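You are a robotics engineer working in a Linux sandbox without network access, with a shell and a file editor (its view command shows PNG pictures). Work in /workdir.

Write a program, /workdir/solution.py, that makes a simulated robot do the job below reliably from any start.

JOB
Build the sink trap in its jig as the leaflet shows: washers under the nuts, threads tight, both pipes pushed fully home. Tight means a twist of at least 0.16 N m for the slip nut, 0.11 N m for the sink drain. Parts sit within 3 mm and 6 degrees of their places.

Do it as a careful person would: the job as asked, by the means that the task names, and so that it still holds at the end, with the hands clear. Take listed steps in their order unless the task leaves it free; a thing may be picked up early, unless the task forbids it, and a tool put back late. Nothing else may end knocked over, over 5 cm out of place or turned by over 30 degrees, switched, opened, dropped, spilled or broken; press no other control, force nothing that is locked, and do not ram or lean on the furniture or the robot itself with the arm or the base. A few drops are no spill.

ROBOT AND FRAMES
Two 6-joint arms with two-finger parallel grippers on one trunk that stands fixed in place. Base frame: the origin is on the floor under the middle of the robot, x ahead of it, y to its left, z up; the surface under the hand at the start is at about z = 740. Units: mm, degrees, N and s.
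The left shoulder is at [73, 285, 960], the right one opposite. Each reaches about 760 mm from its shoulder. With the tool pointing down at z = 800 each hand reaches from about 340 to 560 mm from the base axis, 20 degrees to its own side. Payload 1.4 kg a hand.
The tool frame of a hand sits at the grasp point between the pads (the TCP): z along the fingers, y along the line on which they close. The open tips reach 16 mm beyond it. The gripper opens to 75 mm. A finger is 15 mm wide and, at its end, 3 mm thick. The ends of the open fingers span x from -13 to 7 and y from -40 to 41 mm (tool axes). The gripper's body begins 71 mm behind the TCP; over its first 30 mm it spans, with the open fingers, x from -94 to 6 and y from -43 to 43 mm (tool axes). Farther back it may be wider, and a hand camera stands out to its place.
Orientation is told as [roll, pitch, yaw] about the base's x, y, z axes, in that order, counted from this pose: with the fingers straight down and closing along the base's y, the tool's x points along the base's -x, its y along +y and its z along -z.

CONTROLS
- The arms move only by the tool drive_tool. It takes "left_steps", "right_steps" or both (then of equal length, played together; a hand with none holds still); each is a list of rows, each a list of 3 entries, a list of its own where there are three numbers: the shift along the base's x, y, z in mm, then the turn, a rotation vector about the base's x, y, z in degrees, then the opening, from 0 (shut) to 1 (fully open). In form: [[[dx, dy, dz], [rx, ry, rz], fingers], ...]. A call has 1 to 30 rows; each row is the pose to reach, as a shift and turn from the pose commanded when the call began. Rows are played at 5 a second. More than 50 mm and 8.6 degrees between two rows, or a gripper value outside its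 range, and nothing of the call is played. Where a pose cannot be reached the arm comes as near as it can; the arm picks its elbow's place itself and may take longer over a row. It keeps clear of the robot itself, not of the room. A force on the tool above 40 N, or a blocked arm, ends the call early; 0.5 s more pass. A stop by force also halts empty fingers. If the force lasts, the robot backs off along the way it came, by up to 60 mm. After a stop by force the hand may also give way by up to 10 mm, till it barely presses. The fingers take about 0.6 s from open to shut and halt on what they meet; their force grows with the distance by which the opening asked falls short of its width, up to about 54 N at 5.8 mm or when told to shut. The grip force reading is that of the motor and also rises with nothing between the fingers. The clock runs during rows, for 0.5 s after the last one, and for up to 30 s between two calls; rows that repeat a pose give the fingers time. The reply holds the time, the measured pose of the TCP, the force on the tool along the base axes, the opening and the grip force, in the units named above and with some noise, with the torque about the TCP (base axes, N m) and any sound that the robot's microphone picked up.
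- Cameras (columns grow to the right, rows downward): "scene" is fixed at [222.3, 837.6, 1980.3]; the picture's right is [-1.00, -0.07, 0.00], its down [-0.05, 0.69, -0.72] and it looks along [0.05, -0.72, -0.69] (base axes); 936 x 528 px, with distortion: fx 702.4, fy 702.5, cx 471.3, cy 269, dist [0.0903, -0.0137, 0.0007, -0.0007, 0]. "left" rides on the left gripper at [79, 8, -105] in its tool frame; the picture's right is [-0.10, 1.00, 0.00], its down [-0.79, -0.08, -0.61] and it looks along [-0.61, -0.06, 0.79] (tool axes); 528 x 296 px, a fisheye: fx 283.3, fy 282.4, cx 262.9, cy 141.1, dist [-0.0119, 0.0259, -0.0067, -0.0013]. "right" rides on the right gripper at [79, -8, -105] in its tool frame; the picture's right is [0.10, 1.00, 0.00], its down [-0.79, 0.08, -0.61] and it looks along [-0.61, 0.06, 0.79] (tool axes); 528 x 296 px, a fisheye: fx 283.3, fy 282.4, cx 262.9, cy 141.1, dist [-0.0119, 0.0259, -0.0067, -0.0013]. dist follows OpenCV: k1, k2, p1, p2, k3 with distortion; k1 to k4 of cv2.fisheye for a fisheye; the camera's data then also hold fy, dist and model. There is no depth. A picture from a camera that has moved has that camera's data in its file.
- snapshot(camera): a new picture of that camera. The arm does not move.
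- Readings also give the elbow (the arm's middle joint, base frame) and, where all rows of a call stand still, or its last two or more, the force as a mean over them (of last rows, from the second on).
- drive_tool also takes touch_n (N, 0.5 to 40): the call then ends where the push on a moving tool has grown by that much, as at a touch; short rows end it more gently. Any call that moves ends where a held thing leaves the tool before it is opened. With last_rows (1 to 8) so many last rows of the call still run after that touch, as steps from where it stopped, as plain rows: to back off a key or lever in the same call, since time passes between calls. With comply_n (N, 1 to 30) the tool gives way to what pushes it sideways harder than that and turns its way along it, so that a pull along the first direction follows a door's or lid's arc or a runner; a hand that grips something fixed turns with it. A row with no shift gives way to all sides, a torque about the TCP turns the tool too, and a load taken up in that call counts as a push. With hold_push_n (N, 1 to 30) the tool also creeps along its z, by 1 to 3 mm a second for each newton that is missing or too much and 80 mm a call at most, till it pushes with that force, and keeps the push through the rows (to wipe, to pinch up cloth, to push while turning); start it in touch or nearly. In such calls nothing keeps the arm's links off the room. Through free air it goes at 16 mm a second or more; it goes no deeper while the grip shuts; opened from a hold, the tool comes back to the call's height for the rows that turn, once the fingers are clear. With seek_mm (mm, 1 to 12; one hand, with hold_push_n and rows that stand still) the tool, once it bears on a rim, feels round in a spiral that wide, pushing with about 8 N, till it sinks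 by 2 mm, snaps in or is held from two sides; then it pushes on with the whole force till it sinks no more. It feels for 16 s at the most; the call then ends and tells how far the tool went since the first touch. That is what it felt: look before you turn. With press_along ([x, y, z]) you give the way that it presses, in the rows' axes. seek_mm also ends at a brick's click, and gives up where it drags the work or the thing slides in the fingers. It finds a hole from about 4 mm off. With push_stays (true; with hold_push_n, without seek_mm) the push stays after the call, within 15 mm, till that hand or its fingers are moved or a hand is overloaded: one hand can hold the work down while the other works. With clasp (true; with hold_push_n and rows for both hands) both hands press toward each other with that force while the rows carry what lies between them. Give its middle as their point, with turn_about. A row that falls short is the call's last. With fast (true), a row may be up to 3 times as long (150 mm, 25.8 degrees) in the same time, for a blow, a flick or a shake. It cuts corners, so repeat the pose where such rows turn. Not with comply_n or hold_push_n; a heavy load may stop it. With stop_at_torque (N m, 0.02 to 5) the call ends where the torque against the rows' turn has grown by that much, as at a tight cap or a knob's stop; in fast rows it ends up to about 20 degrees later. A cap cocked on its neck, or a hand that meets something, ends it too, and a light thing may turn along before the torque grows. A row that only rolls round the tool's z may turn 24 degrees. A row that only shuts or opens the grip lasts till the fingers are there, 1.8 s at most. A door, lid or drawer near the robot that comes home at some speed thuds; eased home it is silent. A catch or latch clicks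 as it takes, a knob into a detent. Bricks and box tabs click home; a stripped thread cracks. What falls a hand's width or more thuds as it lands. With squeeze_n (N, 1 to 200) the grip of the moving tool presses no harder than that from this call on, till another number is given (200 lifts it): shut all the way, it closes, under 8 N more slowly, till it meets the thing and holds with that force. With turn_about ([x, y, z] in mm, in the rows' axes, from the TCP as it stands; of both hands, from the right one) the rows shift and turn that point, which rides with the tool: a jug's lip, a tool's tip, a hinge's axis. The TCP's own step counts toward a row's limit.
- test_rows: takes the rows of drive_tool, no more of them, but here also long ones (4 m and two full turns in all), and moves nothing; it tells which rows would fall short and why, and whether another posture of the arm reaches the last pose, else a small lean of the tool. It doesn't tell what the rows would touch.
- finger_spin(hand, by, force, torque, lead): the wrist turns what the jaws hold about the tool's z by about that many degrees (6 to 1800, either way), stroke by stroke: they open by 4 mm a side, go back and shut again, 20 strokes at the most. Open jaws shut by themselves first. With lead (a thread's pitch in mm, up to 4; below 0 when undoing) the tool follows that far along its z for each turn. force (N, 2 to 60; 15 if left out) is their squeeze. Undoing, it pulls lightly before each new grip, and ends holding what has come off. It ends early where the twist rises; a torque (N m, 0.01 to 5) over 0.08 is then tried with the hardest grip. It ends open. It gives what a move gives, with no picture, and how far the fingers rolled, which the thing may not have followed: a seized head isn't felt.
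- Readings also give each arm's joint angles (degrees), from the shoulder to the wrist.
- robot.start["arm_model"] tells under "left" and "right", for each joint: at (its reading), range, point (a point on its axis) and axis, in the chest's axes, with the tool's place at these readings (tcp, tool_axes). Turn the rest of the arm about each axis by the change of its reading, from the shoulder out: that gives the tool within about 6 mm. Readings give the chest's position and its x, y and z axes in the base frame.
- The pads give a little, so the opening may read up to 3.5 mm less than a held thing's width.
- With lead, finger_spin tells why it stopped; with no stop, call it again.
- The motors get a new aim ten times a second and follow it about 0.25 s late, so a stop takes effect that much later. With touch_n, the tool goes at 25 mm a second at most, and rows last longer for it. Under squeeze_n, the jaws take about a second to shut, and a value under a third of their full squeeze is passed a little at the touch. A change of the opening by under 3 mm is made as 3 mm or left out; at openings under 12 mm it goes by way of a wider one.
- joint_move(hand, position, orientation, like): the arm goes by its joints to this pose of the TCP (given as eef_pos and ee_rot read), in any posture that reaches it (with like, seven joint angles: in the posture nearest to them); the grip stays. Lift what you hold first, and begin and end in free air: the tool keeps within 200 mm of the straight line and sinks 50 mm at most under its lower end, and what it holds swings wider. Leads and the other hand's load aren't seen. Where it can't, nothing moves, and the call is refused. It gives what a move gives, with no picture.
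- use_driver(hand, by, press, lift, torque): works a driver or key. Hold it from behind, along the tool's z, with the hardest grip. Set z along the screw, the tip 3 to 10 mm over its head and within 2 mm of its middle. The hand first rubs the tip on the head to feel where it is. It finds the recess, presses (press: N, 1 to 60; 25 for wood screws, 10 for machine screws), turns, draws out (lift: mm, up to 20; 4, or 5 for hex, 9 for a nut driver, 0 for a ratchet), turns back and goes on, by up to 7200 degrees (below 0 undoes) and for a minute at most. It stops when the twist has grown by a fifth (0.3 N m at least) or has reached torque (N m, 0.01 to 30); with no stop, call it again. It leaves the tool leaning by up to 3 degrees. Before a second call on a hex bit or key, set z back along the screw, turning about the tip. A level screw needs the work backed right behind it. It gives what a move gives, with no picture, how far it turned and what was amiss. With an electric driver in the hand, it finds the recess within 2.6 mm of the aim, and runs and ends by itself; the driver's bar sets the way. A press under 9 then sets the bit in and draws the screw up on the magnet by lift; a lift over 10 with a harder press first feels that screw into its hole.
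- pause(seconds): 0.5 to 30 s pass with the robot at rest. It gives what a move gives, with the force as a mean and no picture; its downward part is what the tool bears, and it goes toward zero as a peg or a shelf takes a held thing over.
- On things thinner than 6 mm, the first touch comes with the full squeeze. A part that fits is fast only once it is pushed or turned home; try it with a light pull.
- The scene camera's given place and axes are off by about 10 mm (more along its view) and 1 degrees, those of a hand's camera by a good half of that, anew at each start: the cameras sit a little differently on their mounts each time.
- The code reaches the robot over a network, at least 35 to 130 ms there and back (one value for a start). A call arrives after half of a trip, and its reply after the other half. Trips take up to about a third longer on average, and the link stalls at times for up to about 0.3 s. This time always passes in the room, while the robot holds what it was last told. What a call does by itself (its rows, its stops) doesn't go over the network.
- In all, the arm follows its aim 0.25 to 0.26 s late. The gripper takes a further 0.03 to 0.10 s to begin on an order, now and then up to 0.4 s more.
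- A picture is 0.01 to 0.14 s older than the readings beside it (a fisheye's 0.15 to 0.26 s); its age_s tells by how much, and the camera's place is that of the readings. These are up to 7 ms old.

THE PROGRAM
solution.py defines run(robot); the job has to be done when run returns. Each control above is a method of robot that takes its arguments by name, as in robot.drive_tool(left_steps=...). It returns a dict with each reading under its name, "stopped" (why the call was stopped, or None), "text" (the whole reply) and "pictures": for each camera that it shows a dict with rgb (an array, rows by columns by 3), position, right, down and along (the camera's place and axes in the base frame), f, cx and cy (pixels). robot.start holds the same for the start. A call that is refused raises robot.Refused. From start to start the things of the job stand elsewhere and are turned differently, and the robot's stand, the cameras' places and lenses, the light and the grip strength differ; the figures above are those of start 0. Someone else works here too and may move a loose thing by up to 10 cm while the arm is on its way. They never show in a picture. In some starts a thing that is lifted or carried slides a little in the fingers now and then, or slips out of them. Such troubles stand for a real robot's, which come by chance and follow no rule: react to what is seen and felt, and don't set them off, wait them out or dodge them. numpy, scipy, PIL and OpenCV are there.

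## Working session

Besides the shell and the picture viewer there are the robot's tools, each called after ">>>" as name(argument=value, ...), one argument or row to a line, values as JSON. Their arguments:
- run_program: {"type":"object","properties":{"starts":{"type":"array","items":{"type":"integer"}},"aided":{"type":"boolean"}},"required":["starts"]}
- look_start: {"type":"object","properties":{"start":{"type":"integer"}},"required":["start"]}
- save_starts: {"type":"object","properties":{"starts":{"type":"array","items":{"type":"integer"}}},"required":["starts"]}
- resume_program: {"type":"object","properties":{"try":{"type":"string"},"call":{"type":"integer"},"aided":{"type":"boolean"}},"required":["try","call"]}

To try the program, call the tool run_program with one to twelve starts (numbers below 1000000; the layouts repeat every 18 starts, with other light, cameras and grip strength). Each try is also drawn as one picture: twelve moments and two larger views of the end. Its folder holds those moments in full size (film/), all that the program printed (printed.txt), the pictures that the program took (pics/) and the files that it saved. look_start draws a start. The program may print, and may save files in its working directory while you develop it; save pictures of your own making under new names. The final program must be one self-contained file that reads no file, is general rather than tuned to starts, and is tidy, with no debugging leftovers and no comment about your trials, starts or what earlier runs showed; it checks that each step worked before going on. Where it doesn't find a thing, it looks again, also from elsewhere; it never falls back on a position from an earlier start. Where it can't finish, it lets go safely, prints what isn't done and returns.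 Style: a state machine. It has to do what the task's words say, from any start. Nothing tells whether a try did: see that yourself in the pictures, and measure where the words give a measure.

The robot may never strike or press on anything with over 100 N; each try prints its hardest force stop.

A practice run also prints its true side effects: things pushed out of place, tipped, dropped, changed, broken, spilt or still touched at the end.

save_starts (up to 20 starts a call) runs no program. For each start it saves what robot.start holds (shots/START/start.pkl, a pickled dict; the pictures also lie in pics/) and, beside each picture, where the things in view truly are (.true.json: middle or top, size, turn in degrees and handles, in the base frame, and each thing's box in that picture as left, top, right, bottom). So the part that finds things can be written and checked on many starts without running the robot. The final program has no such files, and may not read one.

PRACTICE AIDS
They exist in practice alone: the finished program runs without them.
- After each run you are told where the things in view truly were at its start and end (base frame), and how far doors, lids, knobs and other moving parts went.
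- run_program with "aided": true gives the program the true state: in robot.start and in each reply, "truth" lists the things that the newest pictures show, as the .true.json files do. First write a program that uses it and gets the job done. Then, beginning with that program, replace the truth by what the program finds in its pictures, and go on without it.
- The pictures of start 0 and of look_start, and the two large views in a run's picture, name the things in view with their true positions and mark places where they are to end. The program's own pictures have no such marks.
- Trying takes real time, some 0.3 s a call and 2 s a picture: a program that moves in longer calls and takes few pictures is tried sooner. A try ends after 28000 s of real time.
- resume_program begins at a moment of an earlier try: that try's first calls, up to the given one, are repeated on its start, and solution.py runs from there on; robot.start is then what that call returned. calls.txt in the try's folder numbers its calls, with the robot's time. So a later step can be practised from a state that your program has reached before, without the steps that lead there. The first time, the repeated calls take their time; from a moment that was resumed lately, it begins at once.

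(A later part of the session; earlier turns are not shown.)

```bash
cd /workdir; cat src/r_job.py
```

```text
# ---------------------------------------------------------------- the job, as a state machine

class Job:
    """Each state is a method that returns the next state. Trouble in any of them leads to `recover`."""
    PATIENCE = 9

    def __init__(self, robot):
        self.bench = Bench(robot)
        self.part = self.mating = self.move = self.trouble = None
        self.aside, self.thread_known, self.inspections = False, False, 0
        self.troubles, self.in_the_way = collections.Counter(), []

    def run(self, state):
        while state:
            note('state', self, state)
            try:
                state = state()
            except Trouble as trouble:
                note('log', 'TROUBLE', trouble)
                self.trouble = trouble
                self.troubles[self.part] += 1
                state = self.recover if self.troubles[self.part] < self.PATIENCE else self.give_up

    # -- finding things

    def survey(self):
        """Find the jig, and by it how the arms and their cameras truly stand."""
        bench = self.bench
        for arm in sorted(bench.arms, key=lambda arm: abs(arm.tool()[1, 3])):
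            arm.jump(PARKED)
        bench.pictures += bench.sweep(Arm.look, offset=-7.0 * (self.troubles[None] % 3))
        bench.find_jig()
        for arm in bench.arms:
            bench.study_jig(arm)
        bench.recalibrate()
        for picture in bench.pictures:
            bench.label(picture)
        return self.take_stock

    def take_stock(self):
        bench = self.bench
        bench.take_stock(bench.calibrated_pictures())
        bench.pictures = []
        if bench.missing():
            bench.take_stock(bench.sweep(bench.look, offset=-10.0))
        note('stock', bench)
        return self.foresee

    def foresee(self):
        """Note the parts that have to be moved aside before the trap is built."""
        bench = self.bench
        self.in_the_way = [part for part in bench.loose_parts()[::-1] if bench.is_on_site(part) or will_be_barred(bench, part)]
        note('log', 'IN THE WAY', [part.name for part in self.in_the_way])
        return self.choose

    def search(self):
        """Look for the part where it was last seen, and all over the table."""
        bench, part = self.bench, self.part
        pictures = [] if part.last_seen is None else bench.look_at(part.last_seen, 3, near=250.0)
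        bench.take_stock(pictures + bench.sweep(bench.look, offset=bench.chance.uniform(-15, 5)))
        note('stock', bench)
        self.thread_known &= part.shape is not TAILPIECE
        if part.pose is not None:
            return self.plan
        if part is bench.due():
            part.mark(True, part.goal())
        raise Trouble('the %s was not found' % part.name)

    def look_for_thread(self):
        find_thread(self.bench, self.part)
        self.thread_known = True
        return self.plan

    # -- getting a part to the trap

    def choose(self):
        """Turn to the next part of the leaflet, or to one that lies in its way."""
        bench = self.bench
        due = bench.due()
        if due is None:
            return self.inspect
        first = [part for part in [arm.held for arm in bench.arms] + self.in_the_way if part not in (None, due) and not part.fitted]
        self.part, self.aside, bench.shunned = (first + [due])[0], bool(first), []
        return self.examine if self.part.fitted else self.plan

    def plan(self):
        bench, part = self.bench, self.part
        if part.pose is None:
            return self.search
        if part.shape is TAILPIECE and not (self.thread_known or self.aside or bench.holder(part)):
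            return self.look_for_thread
        moves = find_route(bench, part, self.aside)
        note('plan', part, moves)
        if not moves:
            return self.make_room
        self.move = moves[0]
        return self.bring if self.move.kind == 'place' else self.handle

    def make_room(self):
        """There is no way to handle the part. See whether there would be with a neighbour out of the way."""
        bench, part = self.bench, self.part
        if bench.holder(part):
            set_down(bench, bench.holder(part))
            raise Trouble('the %s was held awkwardly' % part.name)
        for other in bench.neighbours(part):
            if self.troubles[other] < 3 and find_route(bench, other, True) and find_route(bench, part, self.aside, [other]):
                self.part, self.aside = other, True
                return self.plan
        if self.aside:
            return self.leave_be
        raise Lost(part)

    def leave_be(self):
        self.in_the_way = [part for part in self.in_the_way if part is not self.part]
        return self.choose

    def handle(self):
        {'pick': pick, 'pass': hand_over, 'put': put}[self.move.kind](self.bench, self.part, self.move)
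        return self.leave_be if self.aside and self.move.kind == 'put' else self.plan

    def bring(self):
        self.mating = Mating(self.bench, self.part, self.move)
        self.mating.bring()
        if self.mating.misses_seal():
            self.part.seal.done = False
            raise Trouble('the %s has gone from under the %s' % (self.part.seal.name, self.part.name))
        return {CRADLED: self.cradle, DROPPED_IN: self.drop_in, SCREWED_ON: self.set_on_thread, PUSHED_IN: self.insert,
                SLID_ON: self.slide_on}[self.part.how]

    # -- fitting it

    def cradle(self):
        mating = self.mating
        mating.line_up(1.0)
        for depth in (-30, -5):
            checked(mating.arm.glide(mating.tool_at(depth)), 'lowering the ' + self.part.name)
        for force in (0, 6):
            mating.advance(3, force, across=1.0)
        mating.confirm(-4)
        mating.release()
        return self.examine

    def drop_in(self):
        mating = self.mating
        mating.enter(0.5, min(0.73 * self.part.entry, 5))
        mating.advance(0.5, 0.5)
        mating.release()
        return self.examine

    def set_on_thread(self):
        mating = self.mating
        mating.enter(0.5, self.part.entry - 8.6)
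        for force in (0, 4):
            mating.advance(0, force)
        mating.confirm(-9)
        mating.keep_hold()
        return self.tighten

    def tighten(self):
        bench, part = self.bench, self.part
        grasp, resisted = Grasp.best(bench, part, strokes=(30, 50, 70, 90, 120, 150)), []
        grasp.come()
        while len(resisted) < 1700 / grasp.stroke + 2 and sum(resisted[-4:]) < 2:
            resisted.append(grasp.turn(25 if any(resisted[-2:]) else grasp.stroke))
        grasp.let_go()
        if sum(resisted[-4:]) == 2 and part.misfit()[0] > -2.5:
            part.make_fast()
        elif part.misfit()[0] < -4:
            return self.take_out
        else:
            raise Trouble('the %s does not get tight' % part.name)
        return self.examine

    def insert(self):
        mating = self.mating
        mating.work_in()
        mating.confirm(-12)
        mating.keep_hold()
        return self.push_home

    def push_home(self):
        grasp = take_grasp(self.bench, self.part, 200.0)
        if not self.part.is_round:
            grasp.align()
        if not grasp.push():
            raise Trouble('the %s does not go home' % self.part.name)
        grasp.straighten()
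        grasp.let_go()
        return self.examine

    def slide_on(self):
        mating = self.mating
        mating.enter(0.5, 3.5)
        for depth in (-15, -1):
            mating.advance(depth, patience=3)
            mating.look(True)
        mating.confirm(-18)
        mating.release()
        return self.examine

    # -- checking it and setting it right

    def examine(self):
        """Look at the fitted part, and decide what it still needs."""
        part = self.part
        self.mating = None
        if not part.fast and not watch(self.bench, part, DROPPED):
            part.lose(part.middle)
            raise Trouble('the %s is not in the trap' % part.name)
        along, across, angle = part.misfit()
        note('examined', part)
        if part.how == SLID_ON and abs(along) > 1.2:
            return self.shift_flange
        if part.how == SCREWED_ON and not part.fast:
            return self.tighten
        if part.how == PUSHED_IN and not part.fast:
            return self.push_home
        if part.how in (CRADLED, DROPPED_IN) and (abs(along) > 2.7 or across > 2.7 or angle > 5.5 + 1.5 * (part.how == CRADLED)):
            return self.take_out
        part.done = True
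        return self.choose

    def shift_flange(self):
        self.troubles[self.part] += 1
        grasp = take_grasp(self.bench, self.part, 10.0)
        grasp.slide(-self.part.misfit()[0])
        grasp.let_go()
        return self.examine if self.troubles[self.part] < self.PATIENCE else self.give_up

    def take_out(self):
        take_grasp(self.bench, self.part, self.part.squeeze).take_out()
        raise Trouble('the %s did not sit right' % self.part.name)

    def inspect(self):
        """Look at the whole trap, and stand it upright if it leans."""
        bend = self.part = self.bench.parts[0]
        watch(self.bench, bend, bend.play)
        note('examined', bend)
        self.inspections += 1
        return self.stand_upright if abs(as_nudge(inv(bend.place) @ bend.local)[4]) > 1.8 and self.inspections < 4 else self.finish

    def stand_upright(self):
        grasp = take_grasp(self.bench, self.bench.parts[5], 20.0)
        grasp.straighten()
        grasp.let_go()
        return self.inspect

    # -- when things go wrong, and the end

    def recover(self):
        """Get the hands clear and see what they still hold."""
        bench, part = self.bench, self.part
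        for arm in bench.arms:
            if travel(arm.joints(), PARKED) > 60:
                bench.shunned.append((arm, arm.joints()))
                arm.relax()
            if arm.held and is_empty(arm):
                arm.held = part.lose(apply(arm.tool(), PAD))
        if self.mating:
            self.mating, mating = None, self.mating
            mating.back_out()
        for arm in sorted(bench.arms, key=lambda arm: arm.held is not None):
            retreat(bench, arm)
        for arm in bench.arms:
            if arm.held and not sees_hold(bench, arm):
                set_down(bench, arm)
        if part is None:
            return self.take_stock if bench.jig.pose is not None else self.survey
        if isinstance(self.trouble, Lost) and part.pose is not None and not bench.holder(part):
            part.lose(part.middle)
        if part is not bench.due() and not self.aside:
            return self.choose
        return self.examine if part.fitted else self.plan

    def give_up(self):
        for arm in self.bench.arms:
            for step in (arm.relax, lambda: retreat(self.bench, arm), lambda: arm.held and set_down(self.bench, arm)):
                with contextlib.suppress(Trouble):
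                    step()
        print('Gave up: %s.' % self.trouble)
        return self.finish

    def finish(self):
        for arm in self.bench.arms:
            with contextlib.suppress(Trouble):
                self.bench.park(arm)
        left = [part.name for part in self.bench.parts if not part.done]
        print('Not done: %s.' % ', '.join(left) if left else 'The trap is built.')


def run(robot):
    job = Job(robot)
    job.run(job.survey)
```

```bash
cd /workdir; cat src/o_gauge.py src/k_parts.py src/n_route.py
```

```text
# ---------------------------------------------------------------- watching a hand at work

LOOSE = np.array([4.0, 4.0, 1.0, 2.0, 2.0, 3.0])  # doubts about a pose: shift, then turn
DROPPED = np.array([1.5, 1.5, 2.5, 4.0, 4.0, 1.5])
HANDED = np.array([4.0, 4.0, 4.0, 2.0, 2.0, 2.0])
GRIPPED = np.array([1.5, 0.3, 1.5, 0.7, 3.0, 0.7])
SLID = np.array([5.0, 0.5, 5.0, 2.0, 10.0, 2.0])


class Gauge:
    """Follows, picture by picture, how a hand and the part in it stand toward a target.

    It corrects the arm's joint angles, the pose of the part in the hand, and those of the target and all it sits on.
    """
    DRIFT = np.array([0.2, 0.25, 0.25, 0.5, 0.5, 0.5])

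    def __init__(self, bench, arm, target=None, doubt=None, in_hand=GRIPPED):
        self.bench, self.arm, self.target = bench, arm, target
        self.doubts = {arm.held: in_hand} if arm.held else {}
        while isinstance(target, Part):
            self.doubts[target] = doubt if target is self.target and doubt is not None else target.play
            target = target.base if target.fitted else None
        self.first_doubt = np.diag(np.concatenate([self.DRIFT, *self.doubts.values()]) ** 2)
        self.doubt, self.support, self.in_view = self.first_doubt, {}, []

    def watched(self):
        standing = [self.bench.jig] + [part for part in self.bench.parts if part.fitted]
        return list(dict.fromkeys((standing if self.target in standing else []) + list(self.doubts)))

    def pose_of(self, thing, nudges):
        """A thing's pose once the nudges are made; a held thing's is in the tool's frame."""
        T = nudges.get(thing, IDENTITY)
        if thing is self.arm.held:
            return T @ self.arm.hold
        if isinstance(thing, Part) and thing.fitted:
            return self.pose_of(thing.base, nudges) @ thing.local @ about(thing.pivot, T)
        return about(thing.middle, T) @ thing.pose

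    def look(self, touched=False):
        """Take a picture and learn from it. Returns the share of each thing's outline that it bears out."""
        arm, watched, bend = self.arm, self.watched(), self.bench.parts[0]
        for thing in self.doubts:
            thing.rein_in()
        picture = self.bench.look(arm)
        q = arm.true_joints(picture.q, picture.lead)
        screens = in_camera(picture, self.bench.screens(arm, *watched))

        def nudges_of(x):
            return dict(zip(self.doubts, map(nudge, x[6:].reshape(-1, 6))))

        def poses_of(x):
            into, nudges = inv(arm.links.tool(q + x[:6]) @ arm.seat), nudges_of(x)
            return [(inv(arm.seat) if thing is arm.held else into) @ self.pose_of(thing, nudges) for thing in watched]

        def outlines_at(x):
            placed = [(thing.shape, T) for thing, T in zip(watched, poses_of(x))]
            return [Outline(picture, *one, screens + [other for other in placed if other is not one]) for one in placed]

        def attempt(x, reaches, forgetting):
            prior = np.linalg.inv(self.doubt + forgetting * self.first_doubt)
            x, _ = fit(poses_of, outlines_at(x), prior, reaches, x)
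            outlines = outlines_at(x)
            x, information = fit(poses_of, outlines, prior, (2, 2), x)
            return {thing: outline.support(T) for thing, outline, T in zip(watched, outlines, poses_of(x))}, x, information, outlines

        def merit(support, x, information, outlines):
            weights = [np.sqrt(outline.count) * (1.0 if thing in self.doubts else 0.5) + 1e-6 for thing, outline in zip(watched, outlines)]
            return np.average(list(support.values()), weights=weights)

        starts = [np.zeros(len(self.doubt))]
        if touched and bend.done and bend in self.doubts:
            rolls = np.array([-ROLL, 0, ROLL]) - bend.deviation()[4]
            starts += [roll * np.eye(len(self.doubt))[-2] for roll in rolls if abs(roll) > 1.5]
        best = max((attempt(x, (4, 3), 0.6 if touched else 0.06) for x in starts), key=lambda found: merit(*found))
        for width in (1.0, 4.0, 2.0):
            weak = [thing for thing in (self.target, arm.held) if thing and best[0][thing] < 0.9 * max(self.support.get(thing, 1.0), 0.8)]
            if weak:
                outlines = [outline if thing in weak else None for thing, outline in zip(watched, outlines_at(best[1]))]
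                found = attempt(sought(poses_of, outlines, width * self.first_doubt, best[1], self.bench.chance), (3,), width)
                best = found if merit(*found) > merit(*best) + 0.03 else best
        self.support, x, information, outlines = best
        self.in_view = [thing for thing, outline in zip(watched, outlines) if outline.count > 40]
        note('gauge', self, picture, outlines, poses_of(x), x)
        self.doubt, arm.drift = np.linalg.inv(information), arm.drift + x[:6]
        for thing, pose in reversed([(thing, self.pose_of(thing, nudges_of(x))) for thing in self.doubts]):
            if thing is arm.held:
                arm.hold = pose
            else:
                thing.pose = pose
        return self.support


# ---------------------------------------------------------------- the parts, how they can be held and where they go

CORNER, TIP, HEEL, PAD = (4.0, 0, 12.5), (1.5, 0, 10.5), (-2.5, 0, 11.0), (-1.0, 0, 6.0)  # points of the finger pads, in the tool's frame
SINK_MOUTH, WALL_MOUTH = np.array([-40.0, 0, 130.0]), np.array([40.0, 0, 110.0])  # in the bend's frame
SOCKET_DEPTH = 28.0
ROLL = 4.5  # degrees by which the bend can roll in the jig, either way
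CRADLED, DROPPED_IN, SCREWED_ON, PUSHED_IN, SLID_ON = range(5)


class Part(Thing):
    """A part of the trap. It is gripped across its round stretches: (frame with z along the axis, width, pad point, cost)."""

    def __init__(self, name, shape, colour, weight, tilts, stretches, is_round=True, squeeze=200.0, passable=True):
        self.weight, self.squeeze, self.passable = weight, squeeze, passable
        self.fitted = self.fast = self.done = False
        self.last_seen = self.seal = None
        super().__init__(name, shape, colour, tilts, is_round)
        self.leeway = 1.6 if passable else 0.8
        self.spins = rot_z(np.arange(0.0, 360.0, 10.0 if is_round else 360.0))
        leans = np.arange(-180.0, 180.0, 7.5 if is_round else 15.0)
        turns = outward(*[a.ravel() for a in np.meshgrid([0.0] if is_round else np.arange(0.0, 360.0, 15.0), leans)])
        grips = np.vstack([frame @ turns @ shift(-np.array(pad)) for frame, width, pad, cost in stretches])
        widths, costs = np.repeat([(width, cost) for frame, width, pad, cost in stretches], len(turns), 0).T
        free = np.zeros(len(grips), bool)
        for width, side in itertools.product(set(widths), (-1, 1)):
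            balls = moved_balls(grips[widths == width], hand_balls(side, width + 4))
            free[widths == width] = ((shape.distance(balls[..., :3]) - balls[..., 3]).min(1) > 0.8) & (free[widths == width] | (side < 0))
        self.grips, self.widths, self.grip_costs = grips[free], widths[free], costs[free]

    def goes(self, how, base, place, way=(0, 0, -1), entry=10.0, mouth=(0, 0, 0), turned=IDENTITY, play=(0.2, 0.2, 0.8, 0.4, 0.4, 0.5), pivot=0.0):
        """It belongs at `place` in the frame of `base`, and goes in for `entry` mm along `way`, in its own frame.

        mouth is its point that has to be watched; the hand that fits it must also be able to hold it `turned`.
        Once fitted it may still shift, and turn about a pivot at this height, by about `play`.
        """
        self.base, self.place, self.way, self.entry, self.run = base, place, np.array(way, float), entry, entry + 14.0
        self.how, self.mouth, self.turned, self.play, self.pivot = how, np.array(mouth, float), turned, np.array(play), pivot * UP
        return self

    @property
    def pose(self):
        """A fitted part goes along with its base."""
        return self.base.pose @ self.local if self.fitted else self.local

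    @pose.setter
    def pose(self, T):
        self.local = inv(self.base.pose) @ T if self.fitted else T

    def mark(self, fitted, pose):
        self.fitted = fitted
        self.pose = pose

    def lose(self, point):
        self.mark(False, None)
        self.done = False
        self.last_seen = np.array([point[0], point[1], TABLE_Z + 20])

    def make_fast(self):
        """It has been pushed or screwed home, so all but its spin is known."""
        self.local, self.fast, self.play = spun(self.place, self.local), True, self.play * [0.3, 0.3, 0.3, 0.3, 0.3, 1]

    def deviation(self):
        """The nudge, about its pivot, by which it differs from its place."""
        return as_nudge(shift(-self.pivot) @ inv(likeness(self, self.place, self.local)) @ self.local @ shift(self.pivot))

    def rein_in(self):
        """What sits in the jig or is fast cannot stray far, so draw its supposed pose back toward its place."""
        if self.fast or (self.done and self.how == CRADLED):
            limits = np.array([0.4, 0.4, 0.6, 0.7, 0.7, 180] if self.fast else [0.8, 0.8, 0.8, 2.0, ROLL + 0.7, 1.0])
            self.local = likeness(self, self.place, self.local) @ about(self.pivot, nudge(np.clip(self.deviation(), -limits, limits)))

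    def misfit(self):
        """How far it is from its place: along its way in, across that, and in degrees."""
        miss, turns = np.split(self.deviation(), 2)
        return miss @ self.way, norm(np.cross(miss, self.way)), norm(turns)

    def could_be_there(self):
        """Whether a part that has been put into the trap can have come to rest as it is supposed to."""
        along, across, angle = self.misfit()
        if self.how in (CRADLED, SLID_ON):
            return across < 3.5 or self.how == CRADLED
        return along < 3.5 and (across < 8 and angle < 35 if self.how == DROPPED_IN else across < 3.5 and angle < 12)

    def goal(self):
        """Its pose in the finished trap."""
        return (self.base.goal() if isinstance(self.base, Part) and not self.base.fitted else self.base.pose) @ self.place


def likeness(part, pose, like):
    """A part's pose; a round part's is spun to be like another."""
    return spun(pose, like) if part.is_round else pose


def make_parts(jig):
    """The parts in the leaflet's order."""
    def at(z, x=0.0):
        return shift(x, 0, z)

    bend = Part('trap bend', BEND, WHITE, 0.8, (87, -87), is_round=False,
                stretches=[(at(117, -40), 43, PAD, 0), (at(97, 40), 43, PAD, 0), (at(80, -40), 35, PAD, 0), (at(66, 40), 35, PAD, 5)])
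    bend.goes(CRADLED, jig, at(11.7), entry=60, mouth=(0, 0, 75), play=(0.5, 0.5, 0.3, 1.0, 1.8, 0.6), pivot=57.5)
    washers = [Part('slip washer', WASHER, BLUE, 0.0, (0,), [(at(7.5), 38, CORNER, 0)], squeeze=5.0, passable=False)
               .goes(DROPPED_IN, bend, shift(mouth - 3 * UP), entry=3) for mouth in (SINK_MOUTH, WALL_MOUTH)]
    nuts = [Part('slip nut', NUT, WHITE, 0.1, (0, 180, 90), [(at(11), 51, TIP, 0)])
            .goes(SCREWED_ON, bend, shift(mouth - 11 * UP), entry=17, turned=rot_z(-50)) for mouth in (SINK_MOUTH, WALL_MOUTH)]
    tailpiece = Part('tailpiece', TAILPIECE, CHROME, 0.6, (90, 79, 0), [(at(z), 32, PAD, 0) for z in (12, 30, 55, 72)] + [(at(35), 32, TIP, 40)])
    tailpiece.goes(PUSHED_IN, bend, shift(SINK_MOUTH - SOCKET_DEPTH * UP), entry=SOCKET_DEPTH + 9, turned=at(40) @ rot_y(-10),
                   play=(0.2, 0.2, 0.5, 0.7, 0.7, 0.5), pivot=20)
    arm = Part('wall arm', WALL_ARM, WHITE, 0.5, (-90, 90), is_round=False,
               stretches=[(at(47), 32, TIP, 0)] + [(at(75, x) @ rot_y(90), 32, PAD, 0.1 * x) for x in (45, 85, 125)])
    arm.goes(PUSHED_IN, bend, shift(WALL_MOUTH - SOCKET_DEPTH * UP), entry=SOCKET_DEPTH + 9, turned=at(40) @ rot_y(10),
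             play=(0.2, 0.2, 0.5, 0.7, 0.7, 1.5), pivot=20)
    flange = Part('wall flange', FLANGE, CHROME, 0.3, (0, 180), [(at(6.3), 58, CORNER, 10), (at(3.5), 58, PAD, 0)])
    flange.goes(SLID_ON, arm, at(75, 130.5) @ rot_y(-90), way=(0, 0, 1), entry=40.5, mouth=(0, 0, 16))
    by_wall = [(shift(0, side * r, z), 2 * (16 - r), pad, 6 * (pad is TIP)) for side in (-1, 1) for r, z, pad in ((11.8, 11.3, TIP), (12.5, 9.3, CORNER))]
    gasket = Part('gasket', GASKET, RED, 0.0, (0, 180), by_wall, squeeze=5.0, passable=False)
    gasket.goes(DROPPED_IN, tailpiece, at(85 - 7.3), entry=7.3)
    drain = Part('sink drain', DRAIN, CHROME, 0.6, (0, 180, 76), [(at(38), 58, PAD, 0), (at(38), 58, HEEL, 40), (at(14), 40, PAD, 20)])
    drain.goes(SCREWED_ON, tailpiece, at(74), entry=13.5, turned=rot_z(-50))
    strainer = Part('strainer', STRAINER, CHROME, 0.2, (0, 35, 69), [(at(27), 12.6, TIP, 0)], passable=False)
    strainer.goes(DROPPED_IN, drain, at(39 - 12), entry=12)
    nuts[0].seal, nuts[1].seal, drain.seal = *washers, gasket
    return [bend, *washers, *nuts, tailpiece, arm, flange, gasket, drain, strainer]


# ---------------------------------------------------------------- how a part gets from where it is to where it goes

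BACK_OFF, LIFT = 45.0, 30.0


class Move(collections.namedtuple('Move', 'kind arm tool grip width opening from_above', defaults=(None,) * 5)):
    def backed(self, tool, distance=BACK_OFF):
        """The pose of the empty hand on its way to or from the part."""
        return shift(np.multiply.outer(distance, UP)) @ tool if self.from_above else drawn_back(tool, distance)


def posture_cost(q, least=5.0):
    """How awkward joint angles are; infinite within `least` degrees of a limit."""
    margin = joint_margin(q)
    cost = (2 * np.maximum(15 - margin, 0) + 0.6 * np.maximum(80 - q[..., 2], 0) + 1.2 * np.maximum(62 - q[..., 2], 0)
            + 0.2 * np.abs(q[..., 4] - 90) + 0.04 * np.abs(q[..., 5]))
    return np.where(margin > least, cost, np.inf)


def drawn_back(tool, distance=BACK_OFF):
    return tool @ shift(np.multiply.outer(distance, -UP))


class Route:
    """Plans the picks, hand-overs and rests on the table that bring one part home, or out of the way.

    slack is by how many mm and degrees it may fall short of the usual clearances.
    """
    PICK, PASS, PUT, DOUBT = 30.0, 110.0, 70.0, 12.0

    def __init__(self, bench, part, aside=False, ignoring=(), supposing=(), slack=0.0):
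        self.bench, self.part, self.aside, self.slack = bench, part, aside, slack
        self.things = bench.things(part, *ignoring) + [TRUNK, *supposing]
        self.grips, self.widths, self.costs = part.grips, part.widths, part.grip_costs
        self.holder = bench.holder(part)
        if self.holder:
            self.grips = np.concatenate([self.grips, [inv(self.holder.hold)]])
            self.widths, self.costs = np.append(self.widths, self.holder.width), np.append(self.costs, 0.0)
        self.rests = self.resting_places() + [part.pose]
        self.goal = part.goal()
        self.homing = {arm: self.homing_costs(arm) for arm in bench.arms}

    def plan(self):
        start = (self.holder, len(self.grips) - 1) if self.holder else (None, -1)
        return cheapest_route(start, self.moves, lambda state: state == 'home' or (self.aside and state[0] is None and state[1] >= 0), 900)

    def resting_places(self):
        part, places = self.part, []
        for spot in self.bench.free_spots(part, self.aside):
            for tilt in part.tilts[:1] if part.is_round else part.tilts:
                yaws = range(0, 360, 45) if tilt % 180 else [0]
                places += [shift(spot) @ rot_z(yaw) @ part.resting(tilt) for yaw in yaws]
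        return places

    def is_held(self, arm, g):
        """Whether this is the grip that the arm has now, which is judged more mildly."""
        return self.holder is arm and g == len(self.grips) - 1

    # -- what is in reach

    def reach_costs(self, arm, pose, away, g=slice(None), turned=IDENTITY):
        """Costs, by grip and spin, of holding the part at a pose, moving it by `away` and drawing the hand back."""
        tools = pose @ self.part.spins @ self.grips[g][..., None, :, :]
        least = 2.0 if self.is_held(arm, g) else 5.0 - self.slack
        cost = posture_cost(arm.links.joints(tools), least)
        usable = np.isfinite(cost)
        further = [shift(away) @ tools[usable], drawn_back(tools[usable])]
        if turned is not IDENTITY:
            further.append(pose @ turned @ inv(pose) @ tools[usable])
        cost[usable] = (cost[usable] + sum(posture_cost(arm.links.joints(T), least) for T in further)) / (1 + len(further))
        return tools, cost

    def homing_cost(self, arm, g=slice(None)):
        """As reach_costs, for the part's place; grips are dearer the less the camera sees of the joint."""
        part = self.part
        tools, cost = self.reach_costs(arm, self.goal, -part.run * self.goal[:3, :3] @ part.way, g, part.turned)
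        seen = apply(inv(self.grips[g] @ arm.seat), [part.mouth + 12 * part.way])[..., 0, :]
        off = np.degrees(np.arctan2(np.abs(seen[..., :2]), seen[..., 2:])) - [30, 20]
        aslant = np.degrees(np.arccos(np.clip(np.abs(self.grips[g][..., :3, 2] @ part.way), 0, 1)))
        return tools, cost + (3 * np.maximum(off, 0).sum(-1) + 0.4 * np.maximum(aslant - 25, 0) + self.costs[g])[..., None]

    def homing_costs(self, arm):
        costs = self.homing_cost(arm)[1].min(1)
        if self.holder is arm:
            costs[-1] = self.homing_cost(arm, len(costs) - 1)[1].min()
        return costs + (np.inf if self.aside else 0.0)

    def estimate(self, arm):
        """For each grip, a guess of the cost still to come."""
        best = min(costs.min() for costs in self.homing.values())
        return np.full(len(self.grips), self.PUT) if self.aside else np.minimum(self.homing[arm], best + self.PASS + 25)

    # -- what has room

    def room_for(self, move, pose, away, least):
        """Test a grip on the part at a pose. Returns a cost and the move with the best way to come or go, or None."""
        arm, tool, width = move.arm, move.tool, move.width
        things = self.things + self.bench.parked_arm(arm.other)
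        carried = arm.links.joints(shift(np.outer([0, 0.3, 0.6, 1], away)) @ tool)
        if gaps(arm_balls(arm, carried, hand_balls(arm.side, width + 3)), things).min() < least:
            return None
        if gaps(arm_balls(arm, carried[-1], load_balls(self.part, inv(tool) @ pose)), things) < 1.0:
            return None
        things, options = things + [Thing('itself', self.part.shape, pose=pose)], []
        for from_above in (False, True)[:2 if move.kind == 'pick' else 1]:
            empty = arm.links.joints(move._replace(from_above=from_above).backed(tool, np.linspace(0, BACK_OFF, 7)))
            for play in (22, 14, 8) if joint_margin(empty).min() > 1 else ():
                opening = min(width + play, FULL_OPENING)
                balls = arm_balls(arm, empty, hand_balls(arm.side, opening))
                gap = gaps(balls, things)
                bulk = gaps(balls[:, balls[0, :, 3] > 7], things).min() if gap.min() > least and gap[-1] > 8 else -np.inf
                if bulk > 4 - 2 * self.slack:
                    cost = 4 * max(5 - gap.min(), 0) + 3 * max(12 - bulk, 0) + 0.5 * (22 - play) + 15 * from_above
                    options.append((cost, move._replace(opening=opening, from_above=from_above)))
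            if any(cost < 25 for cost, _ in options):
                break
        return min(options, key=lambda option: option[0], default=None)

    def test(self, kind, arm, g, pose):
        away = LIFT * UP if kind != 'place' else -self.part.run * pose[:3, :3] @ self.part.way
        tools, costs = self.homing_cost(arm, g) if kind == 'place' else self.reach_costs(arm, pose, away, g)
        least_cost, costs = costs.min(), costs + self.bench.distaste(arm, arm.links.joints(tools))
        results, least = [], -2.5 if self.is_held(arm, g) else 0.7 - self.slack
        for s in np.argsort(costs)[:18:1 if self.part.is_round and kind == 'pick' else 3]:
            move = Move(kind, arm, tools[s], inv(pose) @ tools[s] if kind == 'pick' else self.grips[g], self.widths[g])
            room = self.room_for(move, pose, away, least) if np.isfinite(costs[s]) else None
            if room:
                results.append((costs[s] - least_cost + room[0] - self.DOUBT, room[1]))
                if room[0] < 15 or len(results) > 3:
                    break
        return min(results, key=lambda result: result[0], default=None)

    def test_pass(self, giver, g, h):
        """Find where the giver, with grip g, can hold out the part for the other hand to take with grip h."""
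        taker, options = giver.other, []
        openings = [min(self.widths[k] + 20, FULL_OPENING) for k in (g, h)]
        for spin in self.part.spins[::3]:
            across = inv(self.grips[g]) @ spin @ self.grips[h]
            backs = np.linspace(0, BACK_OFF, 4)
            apart = min(ball_gap(moved_balls(drawn_back(across, backs), hand_balls(taker.side, openings[1])), hand_balls(giver.side, self.widths[g])),
                        ball_gap(moved_balls(drawn_back(IDENTITY, backs), hand_balls(giver.side, openings[0])),
                                 moved_balls(across, hand_balls(taker.side, self.widths[h]))))
            if apart > 5:
                tools, costs = self.bench.meeting_places(giver)
                costs = costs + posture_cost(taker.links.joints(tools @ across), 8) + 3 * max(14 - apart, 0)
                options += [(costs[i], tools[i], across, spin) for i in np.argsort(costs)[:10] if np.isfinite(costs[i])]
        for cost, tool, across, spin in sorted(options, key=lambda option: option[0])[:14]:
            giving, taking = giver.links.joints(drawn_back(tool, backs)), taker.links.joints(drawn_back(tool @ across, backs))
            if min(joint_margin(giving).min(), joint_margin(taking).min()) < 5:
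                continue
            load = load_balls(self.part, inv(self.grips[g]))
            first, second = arm_balls(giver, giving, hand_balls(giver.side, 75)), arm_balls(taker, taking, hand_balls(taker.side, 75))
            bulky = first[0, :, 3] > 20
            if (min(gaps(balls, self.things).min() for balls in (first, second, moved_balls(tool, load))) > 30
                    and min(ball_gap(first[:, bulky], second[0]), ball_gap(second[:, bulky], first[0])) > 20):
                return cost - 25 - self.DOUBT, Move('pass', taker, tool, spin @ self.grips[h], self.widths[h], openings[1])
        return None

    def moves(self, state):
        arm, k = state
        if arm is None:
            for arm in self.bench.arms:
                costs, rest = self.reach_costs(arm, self.rests[k], LIFT * UP)[1].min(1) + self.costs, self.estimate(arm)
                for g in np.flatnonzero(np.isfinite(costs[:len(self.part.grips)])):
                    yield self.PICK + costs[g] + self.DOUBT, rest[g], (arm, g), functools.partial(self.test, 'pick', arm, g, self.rests[k])
            return
        if np.isfinite(self.homing[arm][k]):
            yield self.homing[arm][k] + self.DOUBT, 0.0, 'home', functools.partial(self.test, 'place', arm, k, self.goal)
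        if self.part.passable and not self.aside:
            rest = self.estimate(arm.other)[:len(self.part.grips)]
            for h in np.argsort(rest + self.bench.chance.uniform(0, 30, len(rest)))[:150]:
                if np.isinf(self.homing[arm.other][h]) or self.can_place(arm.other, h):
                    yield self.PASS + 25 + self.costs[h] + self.DOUBT, rest[h], (arm.other, h), functools.partial(self.test_pass, arm, k, h)
        rest = 0.0 if self.aside else self.PICK + min(self.estimate(arm).min(), self.estimate(arm.other).min()) + 25
        costs = self.reach_costs(arm, np.array(self.rests[:-1])[:, None], LIFT * UP, k)[1].min(1) if len(self.rests) > 1 else []
        for r in np.flatnonzero(np.isfinite(costs)):
            yield self.PUT + costs[r] + self.DOUBT, rest, (None, r), functools.partial(self.test, 'put', arm, k, self.rests[r])

    @functools.lru_cache(maxsize=None)
    def can_place(self, arm, g):
        return self.test('place', arm, g, self.goal) is not None


def find_route(bench, part, aside=False, ignoring=()):
    return Route(bench, part, aside, ignoring).plan() or Route(bench, part, aside, ignoring, slack=2.5).plan()


def will_be_barred(bench, part):
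    """Whether the trap, as it will stand when the part's turn comes, would keep both hands from it."""
    earlier = bench.parts[:bench.parts.index(part)]
    trap = [Thing(other.name, other.shape, pose=shift(beside) @ other.goal()) for other in earlier
            for beside in np.outer((-8, 8), bench.jig.pose[:3, 0] + bench.jig.pose[:3, 1])]
    return bool(earlier) and not Route(bench, part, True, earlier, trap).plan()
```

```bash
cd /workdir; cat src/p_handle.py src/f_arm.py
```

```text
# ---------------------------------------------------------------- taking, handing over and putting down

class Lost(Trouble):
    def __init__(self, part):
        super().__init__('the %s is not where it should be' % part.name)


def checked(stopped, doing):
    if stopped:
        raise Trouble('the hand was stopped while %s' % doing)


def find_thread(bench, part):
    """Look at the tailpiece till it is clear which end is threaded, and make that its upper end."""
    pictures, votes = [], 0.0
    for _ in range(5):
        for picture in bench.look_at(part.middle, len(pictures) + 1, pictures):
            pictures.append(picture)
            score, pose = bench.judge(part, part.pose, [picture])
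            if score < 0.45:
                raise Lost(part)
            votes += thread_vote(picture, inv(picture.pose) @ pose, in_camera(picture, bench.screens(picture.arm, part)))
            note('log', 'thread', score, votes)
        if len(pictures) > 1 and abs(votes) > 1.5:
            break
    if votes < 0:
        part.pose = part.pose @ about(part.shape.middle, rot_x(180))


def stand_off(bench, move):
    """Bring a hand, opened as planned, to where it begins to reach for a part."""
    arm = move.arm
    arm.grip(move.opening)
    bench.go(arm, arm.links.joints(move.backed(move.tool)))


def reach_in(bench, part, move, planned, doubt):
    """From the stand-off, put the open fingers round the part, watching it on the way."""
    arm = move.arm
    gauge = Gauge(bench, arm, part, doubt)
    aim = Aim(PAD, UP, across=1.6 * part.leeway, along=part.leeway, tilt=2.0, spin=2.0)

    def goal():
        return likeness(part, part.pose, planned) @ move.grip

    on_the_way = Aim(PAD, UP if move.from_above else move.tool[:3, 2], across=0.2 * (move.opening - move.width), along=4.0, tilt=3.0)
    for back in (22.0, 8.0):
        checked(arm.glide(move.backed(goal(), back)), 'reaching for the ' + part.name)
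        arm.settle(move.backed(goal(), back), on_the_way)
        if gauge.look()[part] < 0.35:
            raise Lost(part)
    arm.settle(goal(), aim)
    gauge.look()
    left = arm.settle(goal(), aim)
    note('reached', arm, left, difference(arm.tool(), goal()))


def close_on(part, move):
    """Shut the fingers on the part and note how it lies in them."""
    arm = move.arm
    hold = inv(arm.tool()) @ part.pose
    arm.grip(0.0, part.squeeze)
    note('closed', arm, move.width)
    if not max(move.width - 7, 1.5) < arm.opening < move.width + 4:
        raise Trouble('the fingers did not close on the ' + part.name)
    slip = as_nudge(likeness(part, hold, inv(move.grip)) @ move.grip) * [1, 0, 1, 0, 1, 0]
    arm.held, arm.hold, arm.width = part, nudge(slip) @ inv(move.grip), move.width


def is_empty(arm):
    return arm.opening < max(arm.width - 9, 1.5)


def sees_hold(bench, arm):
    """Whether the part is still in the hand; if it has slid there, this finds out how."""
    hold = arm.hold
    for doubt in () if is_empty(arm) else (GRIPPED, SLID, SLID, 2 * SLID):
        if Gauge(bench, arm, in_hand=doubt).look()[arm.held] > 0.45:
            return True
        arm.hold = hold
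    return False


def check_hold(bench, arm):
    if not sees_hold(bench, arm):
        raise Trouble('the %s has slipped' % arm.held.name)


def let_go(arm, opening):
    """Open the hand and draw it back."""
    part = arm.held
    arm.grip(opening)
    arm.held = None
    checked(arm.glide(drawn_back(arm.tool())), 'leaving the ' + part.name)


def pick(bench, part, move):
    arm, planned = move.arm, part.pose
    bench.park(arm.other)
    stand_off(bench, move)
    picture = bench.look(arm)
    score, pose = bench.judge(part, part.pose, [picture])
    note('spotted', part, score, pose, picture)
    if score < 0.45:
        raise Lost(part)
    part.pose = pose
    reach_in(bench, part, move, planned, LOOSE)
    close_on(part, move)
    checked(arm.glide(shift(LIFT * UP) @ arm.tool()), 'lifting the ' + part.name)
    check_hold(bench, arm)


def hand_over(bench, part, move):
    taker, giver = move.arm, move.arm.other
    bench.park(taker)
    bench.go(giver, giver.links.joints(move.tool))
    check_hold(bench, giver)
    part.pose = planned = giver.tool() @ giver.hold
    stand_off(bench, move._replace(tool=planned @ move.grip))
    Gauge(bench, taker, part, HANDED).look()
    reach_in(bench, part, move, planned, HANDED)
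    close_on(part, move)
    let_go(giver, min(giver.width + 20, FULL_OPENING))
    check_hold(bench, taker)
    bench.park(giver)


def put(bench, part, move):
    arm, rest = move.arm, move.tool @ inv(move.grip)
    bench.park(arm.other)
    bench.go(arm, arm.links.joints(shift(LIFT * UP) @ move.tool))
    check_hold(bench, arm)
    goal = likeness(part, rest, arm.tool() @ arm.hold) @ inv(arm.hold)
    checked(arm.glide(shift(4 * UP) @ goal), 'putting down the ' + part.name)
    arm.settle(shift(4 * UP) @ goal, Aim(PAD, across=3))
    checked(arm.glide(shift(-1.5 * UP) @ goal, pace=4), 'putting down the ' + part.name)
    part.pose = rest
    let_go(arm, move.opening)


def retreat(bench, arm):
    """Get a hand out of a tight spot: upward if it holds something, else opened and backward."""
    if arm.held is None and arm.fingers == 0 and arm.opening > 3:
        arm.grip(arm.opening + 13)
    if gaps(arm_balls(arm, arm.joints(), tool_balls(arm)), bench.obstacles(arm) + [CLUTTER] * (arm.held is None)) < 15:
        goals = [shift(way * UP) @ arm.tool() if arm.held else drawn_back(arm.tool(), way) for way in (40.0, 25.0, 10.0)]
        for goal in [goal for goal in goals if joint_margin(arm.links.joints(goal)) > 0][:1]:
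            arm.glide(goal)


def set_down(bench, arm):
    """Lay what the hand holds on a free spot of the table, however it lies in the fingers."""
    part, balls, options = arm.held, tool_balls(arm, min(arm.opening + 16, FULL_OPENING)), []
    for spot in bench.free_spots(part, True):
        turns = outward(heading(spot - arm.links.base), bench.chance.uniform(-10, 50, 200), bench.chance.uniform(-115, 115, 200))
        low = np.min(moved_balls(turns, balls) @ [0, 0, 1, -1.0], -1)
        middles = apply(turns, [apply(arm.hold, part.shape.middle)])[:, 0]
        tools = shift(np.column_stack([spot[:2] - middles[:, :2], TABLE_Z + 8 - low])) @ turns
        costs = middles[:, 2] - low + sum(0.1 * posture_cost(arm.links.joints(shift(up * UP) @ tools)) for up in (0, 60))
        costs[gaps(arm_balls(arm, arm.links.joints(tools), balls), bench.obstacles(arm, as_parked=True)) < 7] = np.inf
        options.append((costs.min(), tools[np.argmin(costs)]))
    cost, tool = min(options, key=lambda option: option[0], default=(np.inf, None))
    if np.isinf(cost):
        raise Trouble('there is nowhere to put the %s down' % part.name)
    bench.park(arm.other)
    bench.go(arm, arm.links.joints(shift(60 * UP) @ tool))
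    arm.glide(tool, pace=6)
    part.lose(apply(arm.tool() @ arm.hold, part.shape.middle))
    let_go(arm, arm.opening + 16)


# ---------------------------------------------------------------- moving an arm

HOME = np.array([0.0, -12.0, 97.0, 70.0, 90.0, 0.0])
JOINT_SETS = np.array([[(k >> j) & 1 for j in range(6)] for k in range(64)], float)


class Trouble(Exception):
    """A step did not work out; the message says how."""


class Arm:
    """One arm. Its joints stick within a dead band round their command, so it is commanded joint by joint."""
    JERK = np.array([0.12, 0.18, 0.28, 0.18, 0.1, 0.1])
    PULL = np.array([0.35, 0.4, 0.3, 0.3, 0.28, 0.32])
    SHAKE = np.array([[0, 1, -1, 0, 1, 0], [1, 0, 0, 1, 0, 1], [0, -1, 1, 0, -1, 0], [-1, 0, 0, -1, 0, -1]])

    def __init__(self, robot, name, arms):
        self.robot, self.name, self.arms = robot, name, arms
        self.side = 1 if name == 'right' else -1
        self.links = Kinematics(self.side)
        self.errors, self.drift = np.zeros(len(ARM_ERROR_SPREAD)), np.zeros(6)
        self.seat = nominal_seat(self.side)
        self.fingers, self.squeeze = 1.0, 200.0
        self.held, self.hold, self.width = None, IDENTITY, 0.0
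        self.bias, self.more_band, self.more_tap = np.array([0, 0.07, -0.2, 0, 0, 0]), np.zeros(6), np.zeros((2, 6))
        self.heard = ''
        self.read(robot.start)
        self.lose_step()

    @property
    def other(self):
        return next(arm for arm in self.arms if arm is not self)

    def read(self, reply):
        told = shift(reply[self.name + '_eef_pos'])
        told[:3, :3] = Rotation.from_euler('xyz', reply[self.name + '_ee_rot'], degrees=True).as_matrix()
        q, noise = np.delete(np.array(reply[self.name + '_joint angles'], float), 2), np.repeat([0.05, 0.03], 3)
        miss, J = difference(self.links.tool(q), told @ TOOL_DOWN) / noise, self.links.jacobian(q, told[:3, 3]) / noise[:, None]
        self.q = q + np.linalg.solve(J.T @ J + np.eye(6) / 0.03 ** 2, J.T @ miss)
        self.opening = float(reply[self.name + '_gripper_width'])
        self.force, self.torque = (np.array(reply[self.name + key], float) for key in ('_contact_force', '_torque'))

    def call(self, control, **arguments):
        try:
            reply = getattr(self.robot, control)(**arguments)
        except self.robot.Refused as refusal:
            raise Trouble('the robot refused a move (%s)' % refusal)
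        for arm in self.arms:
            arm.read(reply)
            if reply['stopped']:
                arm.lose_step()
        self.heard += str(reply.get('heard') or '')
        return reply

    def lose_step(self):
        """After a stop the robot takes the measured pose for the command, which is then known only roughly."""
        self.command, self.in_step, self.way = self.q, False, np.zeros(6)

    # -- where the hand is

    def true_joints(self, q, lead=0.0):
        return q + self.drift + arm_bends(self.errors, self.links.gravity(q), lead)

    def joints(self):
        """How the joints truly stand now."""
        return self.true_joints(self.q, self.command - self.q)

    def tool(self):
        return self.links.tool(self.joints())

    def readings_for(self, q):
        """The readings at which the joints truly stand at q."""
        return 2 * q - self.true_joints(q, self.balance(q))

    def look(self):
        picture = HandPicture(self.robot.snapshot(camera=self.name)['pictures'][self.name], self)
        picture.place()
        return picture

    # -- commands

    def band(self, q):
        """How far the command runs ahead of joints that move."""
        return np.array([0.18, 0.13 * max(self.links.gravity(q)[1], 4.0), 0.9, 0.72, 0.68, 0.55]) + self.more_band

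    def balance(self, q):
        """The lead of the command that just bears the arm and what it holds."""
        if self.held is None:
            return self.bias
        return self.bias + self.load_for(apply(self.links.tool(q) @ self.hold, self.held.shape.middle), self.held.weight * UP, q=q)

    def load_for(self, point, force, torque=(0, 0, 0), q=None):
        """The further lead with which the tool exerts a force (N) at a point, and a torque (N m)."""
        J = self.links.jacobian(self.q if q is None else q, point)
        return (np.degrees(np.asarray(force) @ J[:3]) / 1000 + np.asarray(torque) @ J[3:]) / STIFFNESS

    def learn_lag(self, slid):
        """Learn from joints that have just slid through free air."""
        surprise = slid * (self.command - self.q - self.balance(self.q) - self.way * self.band(self.q))
        note('lag', self, slid)
        if self.in_step:
            self.bias = self.bias + 0.15 * np.clip(surprise, -0.8, 0.8)
            self.more_band = np.clip(self.more_band + 0.1 * self.way * np.clip(surprise, -0.8, 0.8), -0.4, 0.8)
        self.in_step &= norm(surprise) < 2.2

    def row_count(self, a, b):
        """How many rows it takes at least to go from one set of joint angles to another."""
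        probe = self.links.tool(np.linspace(a, b, 9))
        steps = as_nudge(inv(probe[:-1]) @ probe[1:])
        return 8 * max(np.linalg.norm(steps[:, :3], axis=1).max() / 42, np.linalg.norm(steps[:, 3:], axis=1).max() / 7.8,
                       np.abs(b - a).max() / 80)

    def rows_to(self, commands):
        rows = [self.command]
        for command in np.clip(commands, JOINT_LOW, JOINT_HIGH):
            rows += list(np.linspace(rows[-1], command, int(self.row_count(rows[-1], command)) + 2)[1:])
        return rows[1:]

    def eased(self, a, b):
        """The way from a to b, begun and ended gently, so that the arm does not swing."""
        count = self.row_count(a, b)
        speeds = np.sin(np.linspace(0, np.pi, int(1.15 * count + 2.2 * np.sqrt(count)) + 4)[1:-1]) ** 1.5
        speeds = np.minimum(speeds, 0.8 if count > 8 else 1.0)
        return list(a + np.outer(np.cumsum(speeds) / speeds.sum(), b - a))

    def play(self, commands, rest=1, **options):
        """Run through joint commands. Returns why the robot stopped early, or None."""
        rows = self.rows_to(list(commands) + [commands[-1]] * rest)
        while rows:
            batch, rows = rows[:30], rows[30:]
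            origin = self.links.tool(self.command)
            steps = [difference(origin, T) for T in self.links.tool(np.array(batch))]
            steps = [[step[:3].tolist(), step[3:].tolist(), self.fingers] for step in steps]
            reply = self.call('drive_tool', squeeze_n=self.squeeze, **{self.name + '_steps': steps}, **options)
            self.command = batch[-1]
            stopped = reply['stopped'] or next((key for key in reply if 'out of reach' in key), None)
            if stopped:
                self.lose_step()
                return stopped
        return None

    def jump(self, q):
        """Go by the robot's own joint move, after which the command is known exactly."""
        T = self.links.tool(q)
        angles = Rotation.from_matrix((T @ TOOL_DOWN)[:3, :3]).as_euler('xyz', degrees=True)
        reply = self.call('joint_move', hand=self.name, position=T[:3, 3].tolist(), orientation=angles.tolist(),
                          like=np.insert(q, 2, 0.0).tolist())
        if not reply['stopped']:
            self.command, self.in_step, self.way = np.array(q, float), True, np.zeros(6)

    def follow(self, path, rest=1, load=None, **options):
        """Take the joints along a path, leading each one by its lag, and by load(q) if that is given."""
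        commands, here, command, way = [], self.q, self.command, self.way
        for q in path:
            moving = np.abs(q - here) > 0.15
            way, here = np.where(moving, np.sign(q - here), way), np.where(moving, q, here)
            lead = self.balance(q) + way * self.band(q)
            command = np.where(moving, q + lead, command) if load is None else here + lead + load(q)
            commands.append(command)
        self.way = way
        return self.play(commands, rest, **options)

    def glide(self, goal, pace=10.0, point=(0, 0, 0), force=None, **options):
        """Take a point of the tool in a straight line to where it is at the pose `goal`, by `pace` mm a row at most."""
        def load(q):
            return self.load_for(apply(self.links.tool(q), point), force, q=q)

        start, goal = self.tool() @ shift(point), goal @ shift(point)
        way = difference(start, goal)
        count = int(1.5 * max(norm(way[:3]), 2 * norm(way[3:])) / pace) + 2
        poses = np.array([displaced(start, way * share) for share in (1 - np.cos(np.linspace(0, np.pi, count + 1)[1:])) / 2])
        path = self.links.joints(poses @ inv(shift(point))) - self.joints() + self.readings_for(self.joints())
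        if joint_margin(path).min() < -1.5:
            raise Trouble('the %s arm cannot reach that far' % self.name)
        return self.follow(path, load=None if force is None else load, **options)

    def least_pull(self, way):
        """The short pull, in these directions, that only just stirs the joints."""
        return way * (1.4 * self.band(self.q) + self.PULL + self.more_tap[(way > 0).astype(int), range(6)])

    def shake(self, goals, point, forces):
        """Draw the tool toward poses while tapping all joints to and fro, so that none sticks and the hand yields like a spring.

        There is one round of taps for each pose, with a force that the tool is to exert at a point.
        """
        path = self.links.joints(np.array(goals))
        path += np.linspace(self.joints() - path[-1], 0, len(path) + 1)[1:]
        if joint_margin(path).min() < -1.5:
            raise Trouble('the %s arm cannot reach that far' % self.name)
        levels = [self.readings_for(q) + self.balance(q) + self.load_for(point, force) for q, force in zip(path, forces)]
        self.way = np.zeros(6)
        return self.play([level + self.least_pull(way) for level in levels for way in self.SHAKE] + levels[-1:], rest=0)

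    def tap(self, change, load=0.0, free=True):
        """Move joints a little by a short pull, after which none is left on the verge of slipping."""
        before, way, size = self.joints(), np.sign(change), np.abs(change)
        side, level = (way > 0).astype(int), self.readings_for(before) + self.balance(self.q) + load
        stopped = self.play([level + self.least_pull(way) + change + 0.4 * way * (1 - np.exp(-size / 0.7)), level + change], rest=0)
        moved = way * (self.joints() - before)
        lesson = np.where(moved < 0.06, 0.1 + 0.4 * np.minimum(size, 0.6), 0.35 * np.clip(size - moved, -0.8, 0.5))
        self.more_tap[side, range(6)] = np.clip(self.more_tap[side, range(6)] + free * np.abs(way) * lesson, -1.2, 1.5)
        self.way = np.zeros(6)
        note('tap', self, change, self.joints() - before)
        return stopped

    def best_change(self, miss, point, weights):
        """The joint changes expected to leave the least weighted miss, given that a joint that moves also jerks."""
        A, b = weights @ self.links.jacobian(self.joints(), point), weights @ miss
        B, noise = A * JOINT_SETS[:, None], np.sum(A * A, 0)
        changes = np.linalg.solve(B.swapaxes(1, 2) @ B + np.diag(0.02 + 0.02 * noise), (b @ B)[..., None])[..., 0] * JOINT_SETS
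        left = np.sum((changes @ A.T - b) ** 2, 1) + (0.6 * self.JERK ** 2 * JOINT_SETS + 0.05 * changes ** 2) @ noise
        return changes[np.argmin(left)]

    def settle(self, goal, aim, tries=8):
        """Bring the tool to a pose as closely as the aim asks. Returns the weighted miss that is left."""
        for attempt in range(tries + 1):
            miss, point = aim.miss(self.tool(), goal)
            left = norm(aim.weights @ miss)
            if left < 1.0 or attempt == tries:
                break
            change = self.best_change(miss, point, aim.weights)
            if not change.any():
                break
            far = attempt < 3 and left > 3 and np.abs(self.links.joints(goal) - self.joints()).max() > 4.5
            if self.glide(goal, pace=4, point=aim.point) if far else self.tap(change):
                raise Trouble('the %s hand ran into something' % self.name)
        return left

    def pressing(self, point, force):
        """The command with which the tool, where it stands, exerts a force at a point."""
        load = self.load_for(point, force)
        return self.q + self.balance(self.q) + load + 0.7 * np.clip(load / 0.5, -1, 1) * self.band(self.q)

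    def can_keep(self, command):
        """Whether the robot lets the arm stay this far behind its command."""
        lead = difference(self.links.tool(self.q), self.links.tool(command))
        return norm(lead[:3]) < 135 and norm(lead[3:]) < 27

    def relax(self, rows=2):
        """Stop pressing."""
        self.way = np.zeros(6)
        return self.play(np.linspace(self.command, self.readings_for(self.joints()) + self.balance(self.q), rows + 1)[1:], rest=0)

    def grip(self, opening=0.0, squeeze=200.0):
        self.fingers, self.squeeze = float(np.clip(opening / FULL_OPENING, 0, 1)), squeeze
        return self.play([self.command], rest=2)


class Aim:
    """How exactly a point of the tool is to be placed: across and along an axis, in tilt and in spin about the axis."""

    def __init__(self, point=(0, 0, 0), axis=UP, across=1.0, along=1.0, tilt=1.5, spin=3.0):
        self.point = np.array(point, float)
        on = np.outer(unit(axis), unit(axis))
        self.weights = np.zeros((6, 6))
        self.weights[:3, :3] = on / along + (np.eye(3) - on) / across
        self.weights[3:, 3:] = on / spin + (np.eye(3) - on) / tilt

    def miss(self, tool, goal):
        here = tool @ shift(self.point)
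        return difference(here, goal @ shift(self.point)), here[:3, 3]


class HandPicture(Picture):
    """A hand camera's picture, with the state of the arm that took it."""

    def __init__(self, data, arm):
        super().__init__(data)
        self.arm, self.q, self.lead, self.opening = arm, arm.q, arm.command - arm.q, arm.opening
        self.whole, self.hues, self.kind, self.other_q = self.free, None, None, arm.other.q

    def place(self):
        """Work out the camera's pose, and which pixels the gripper covers, from the present calibration."""
        self.tool = self.arm.links.tool(self.arm.true_joints(self.q, self.lead))
        self.pose = self.tool @ self.arm.seat
        covered = np.zeros(self.whole.shape, np.uint8)
        for block in hand_blocks(self.arm.side, self.opening):
            for corners in block[ConvexHull(block, qhull_options='QJ').simplices]:
                self.paint(covered, apply(inv(self.arm.seat), corners), 1)
        self.free = self.whole & (cv2.dilate(covered, np.ones((5, 5), np.uint8)) == 0)
```

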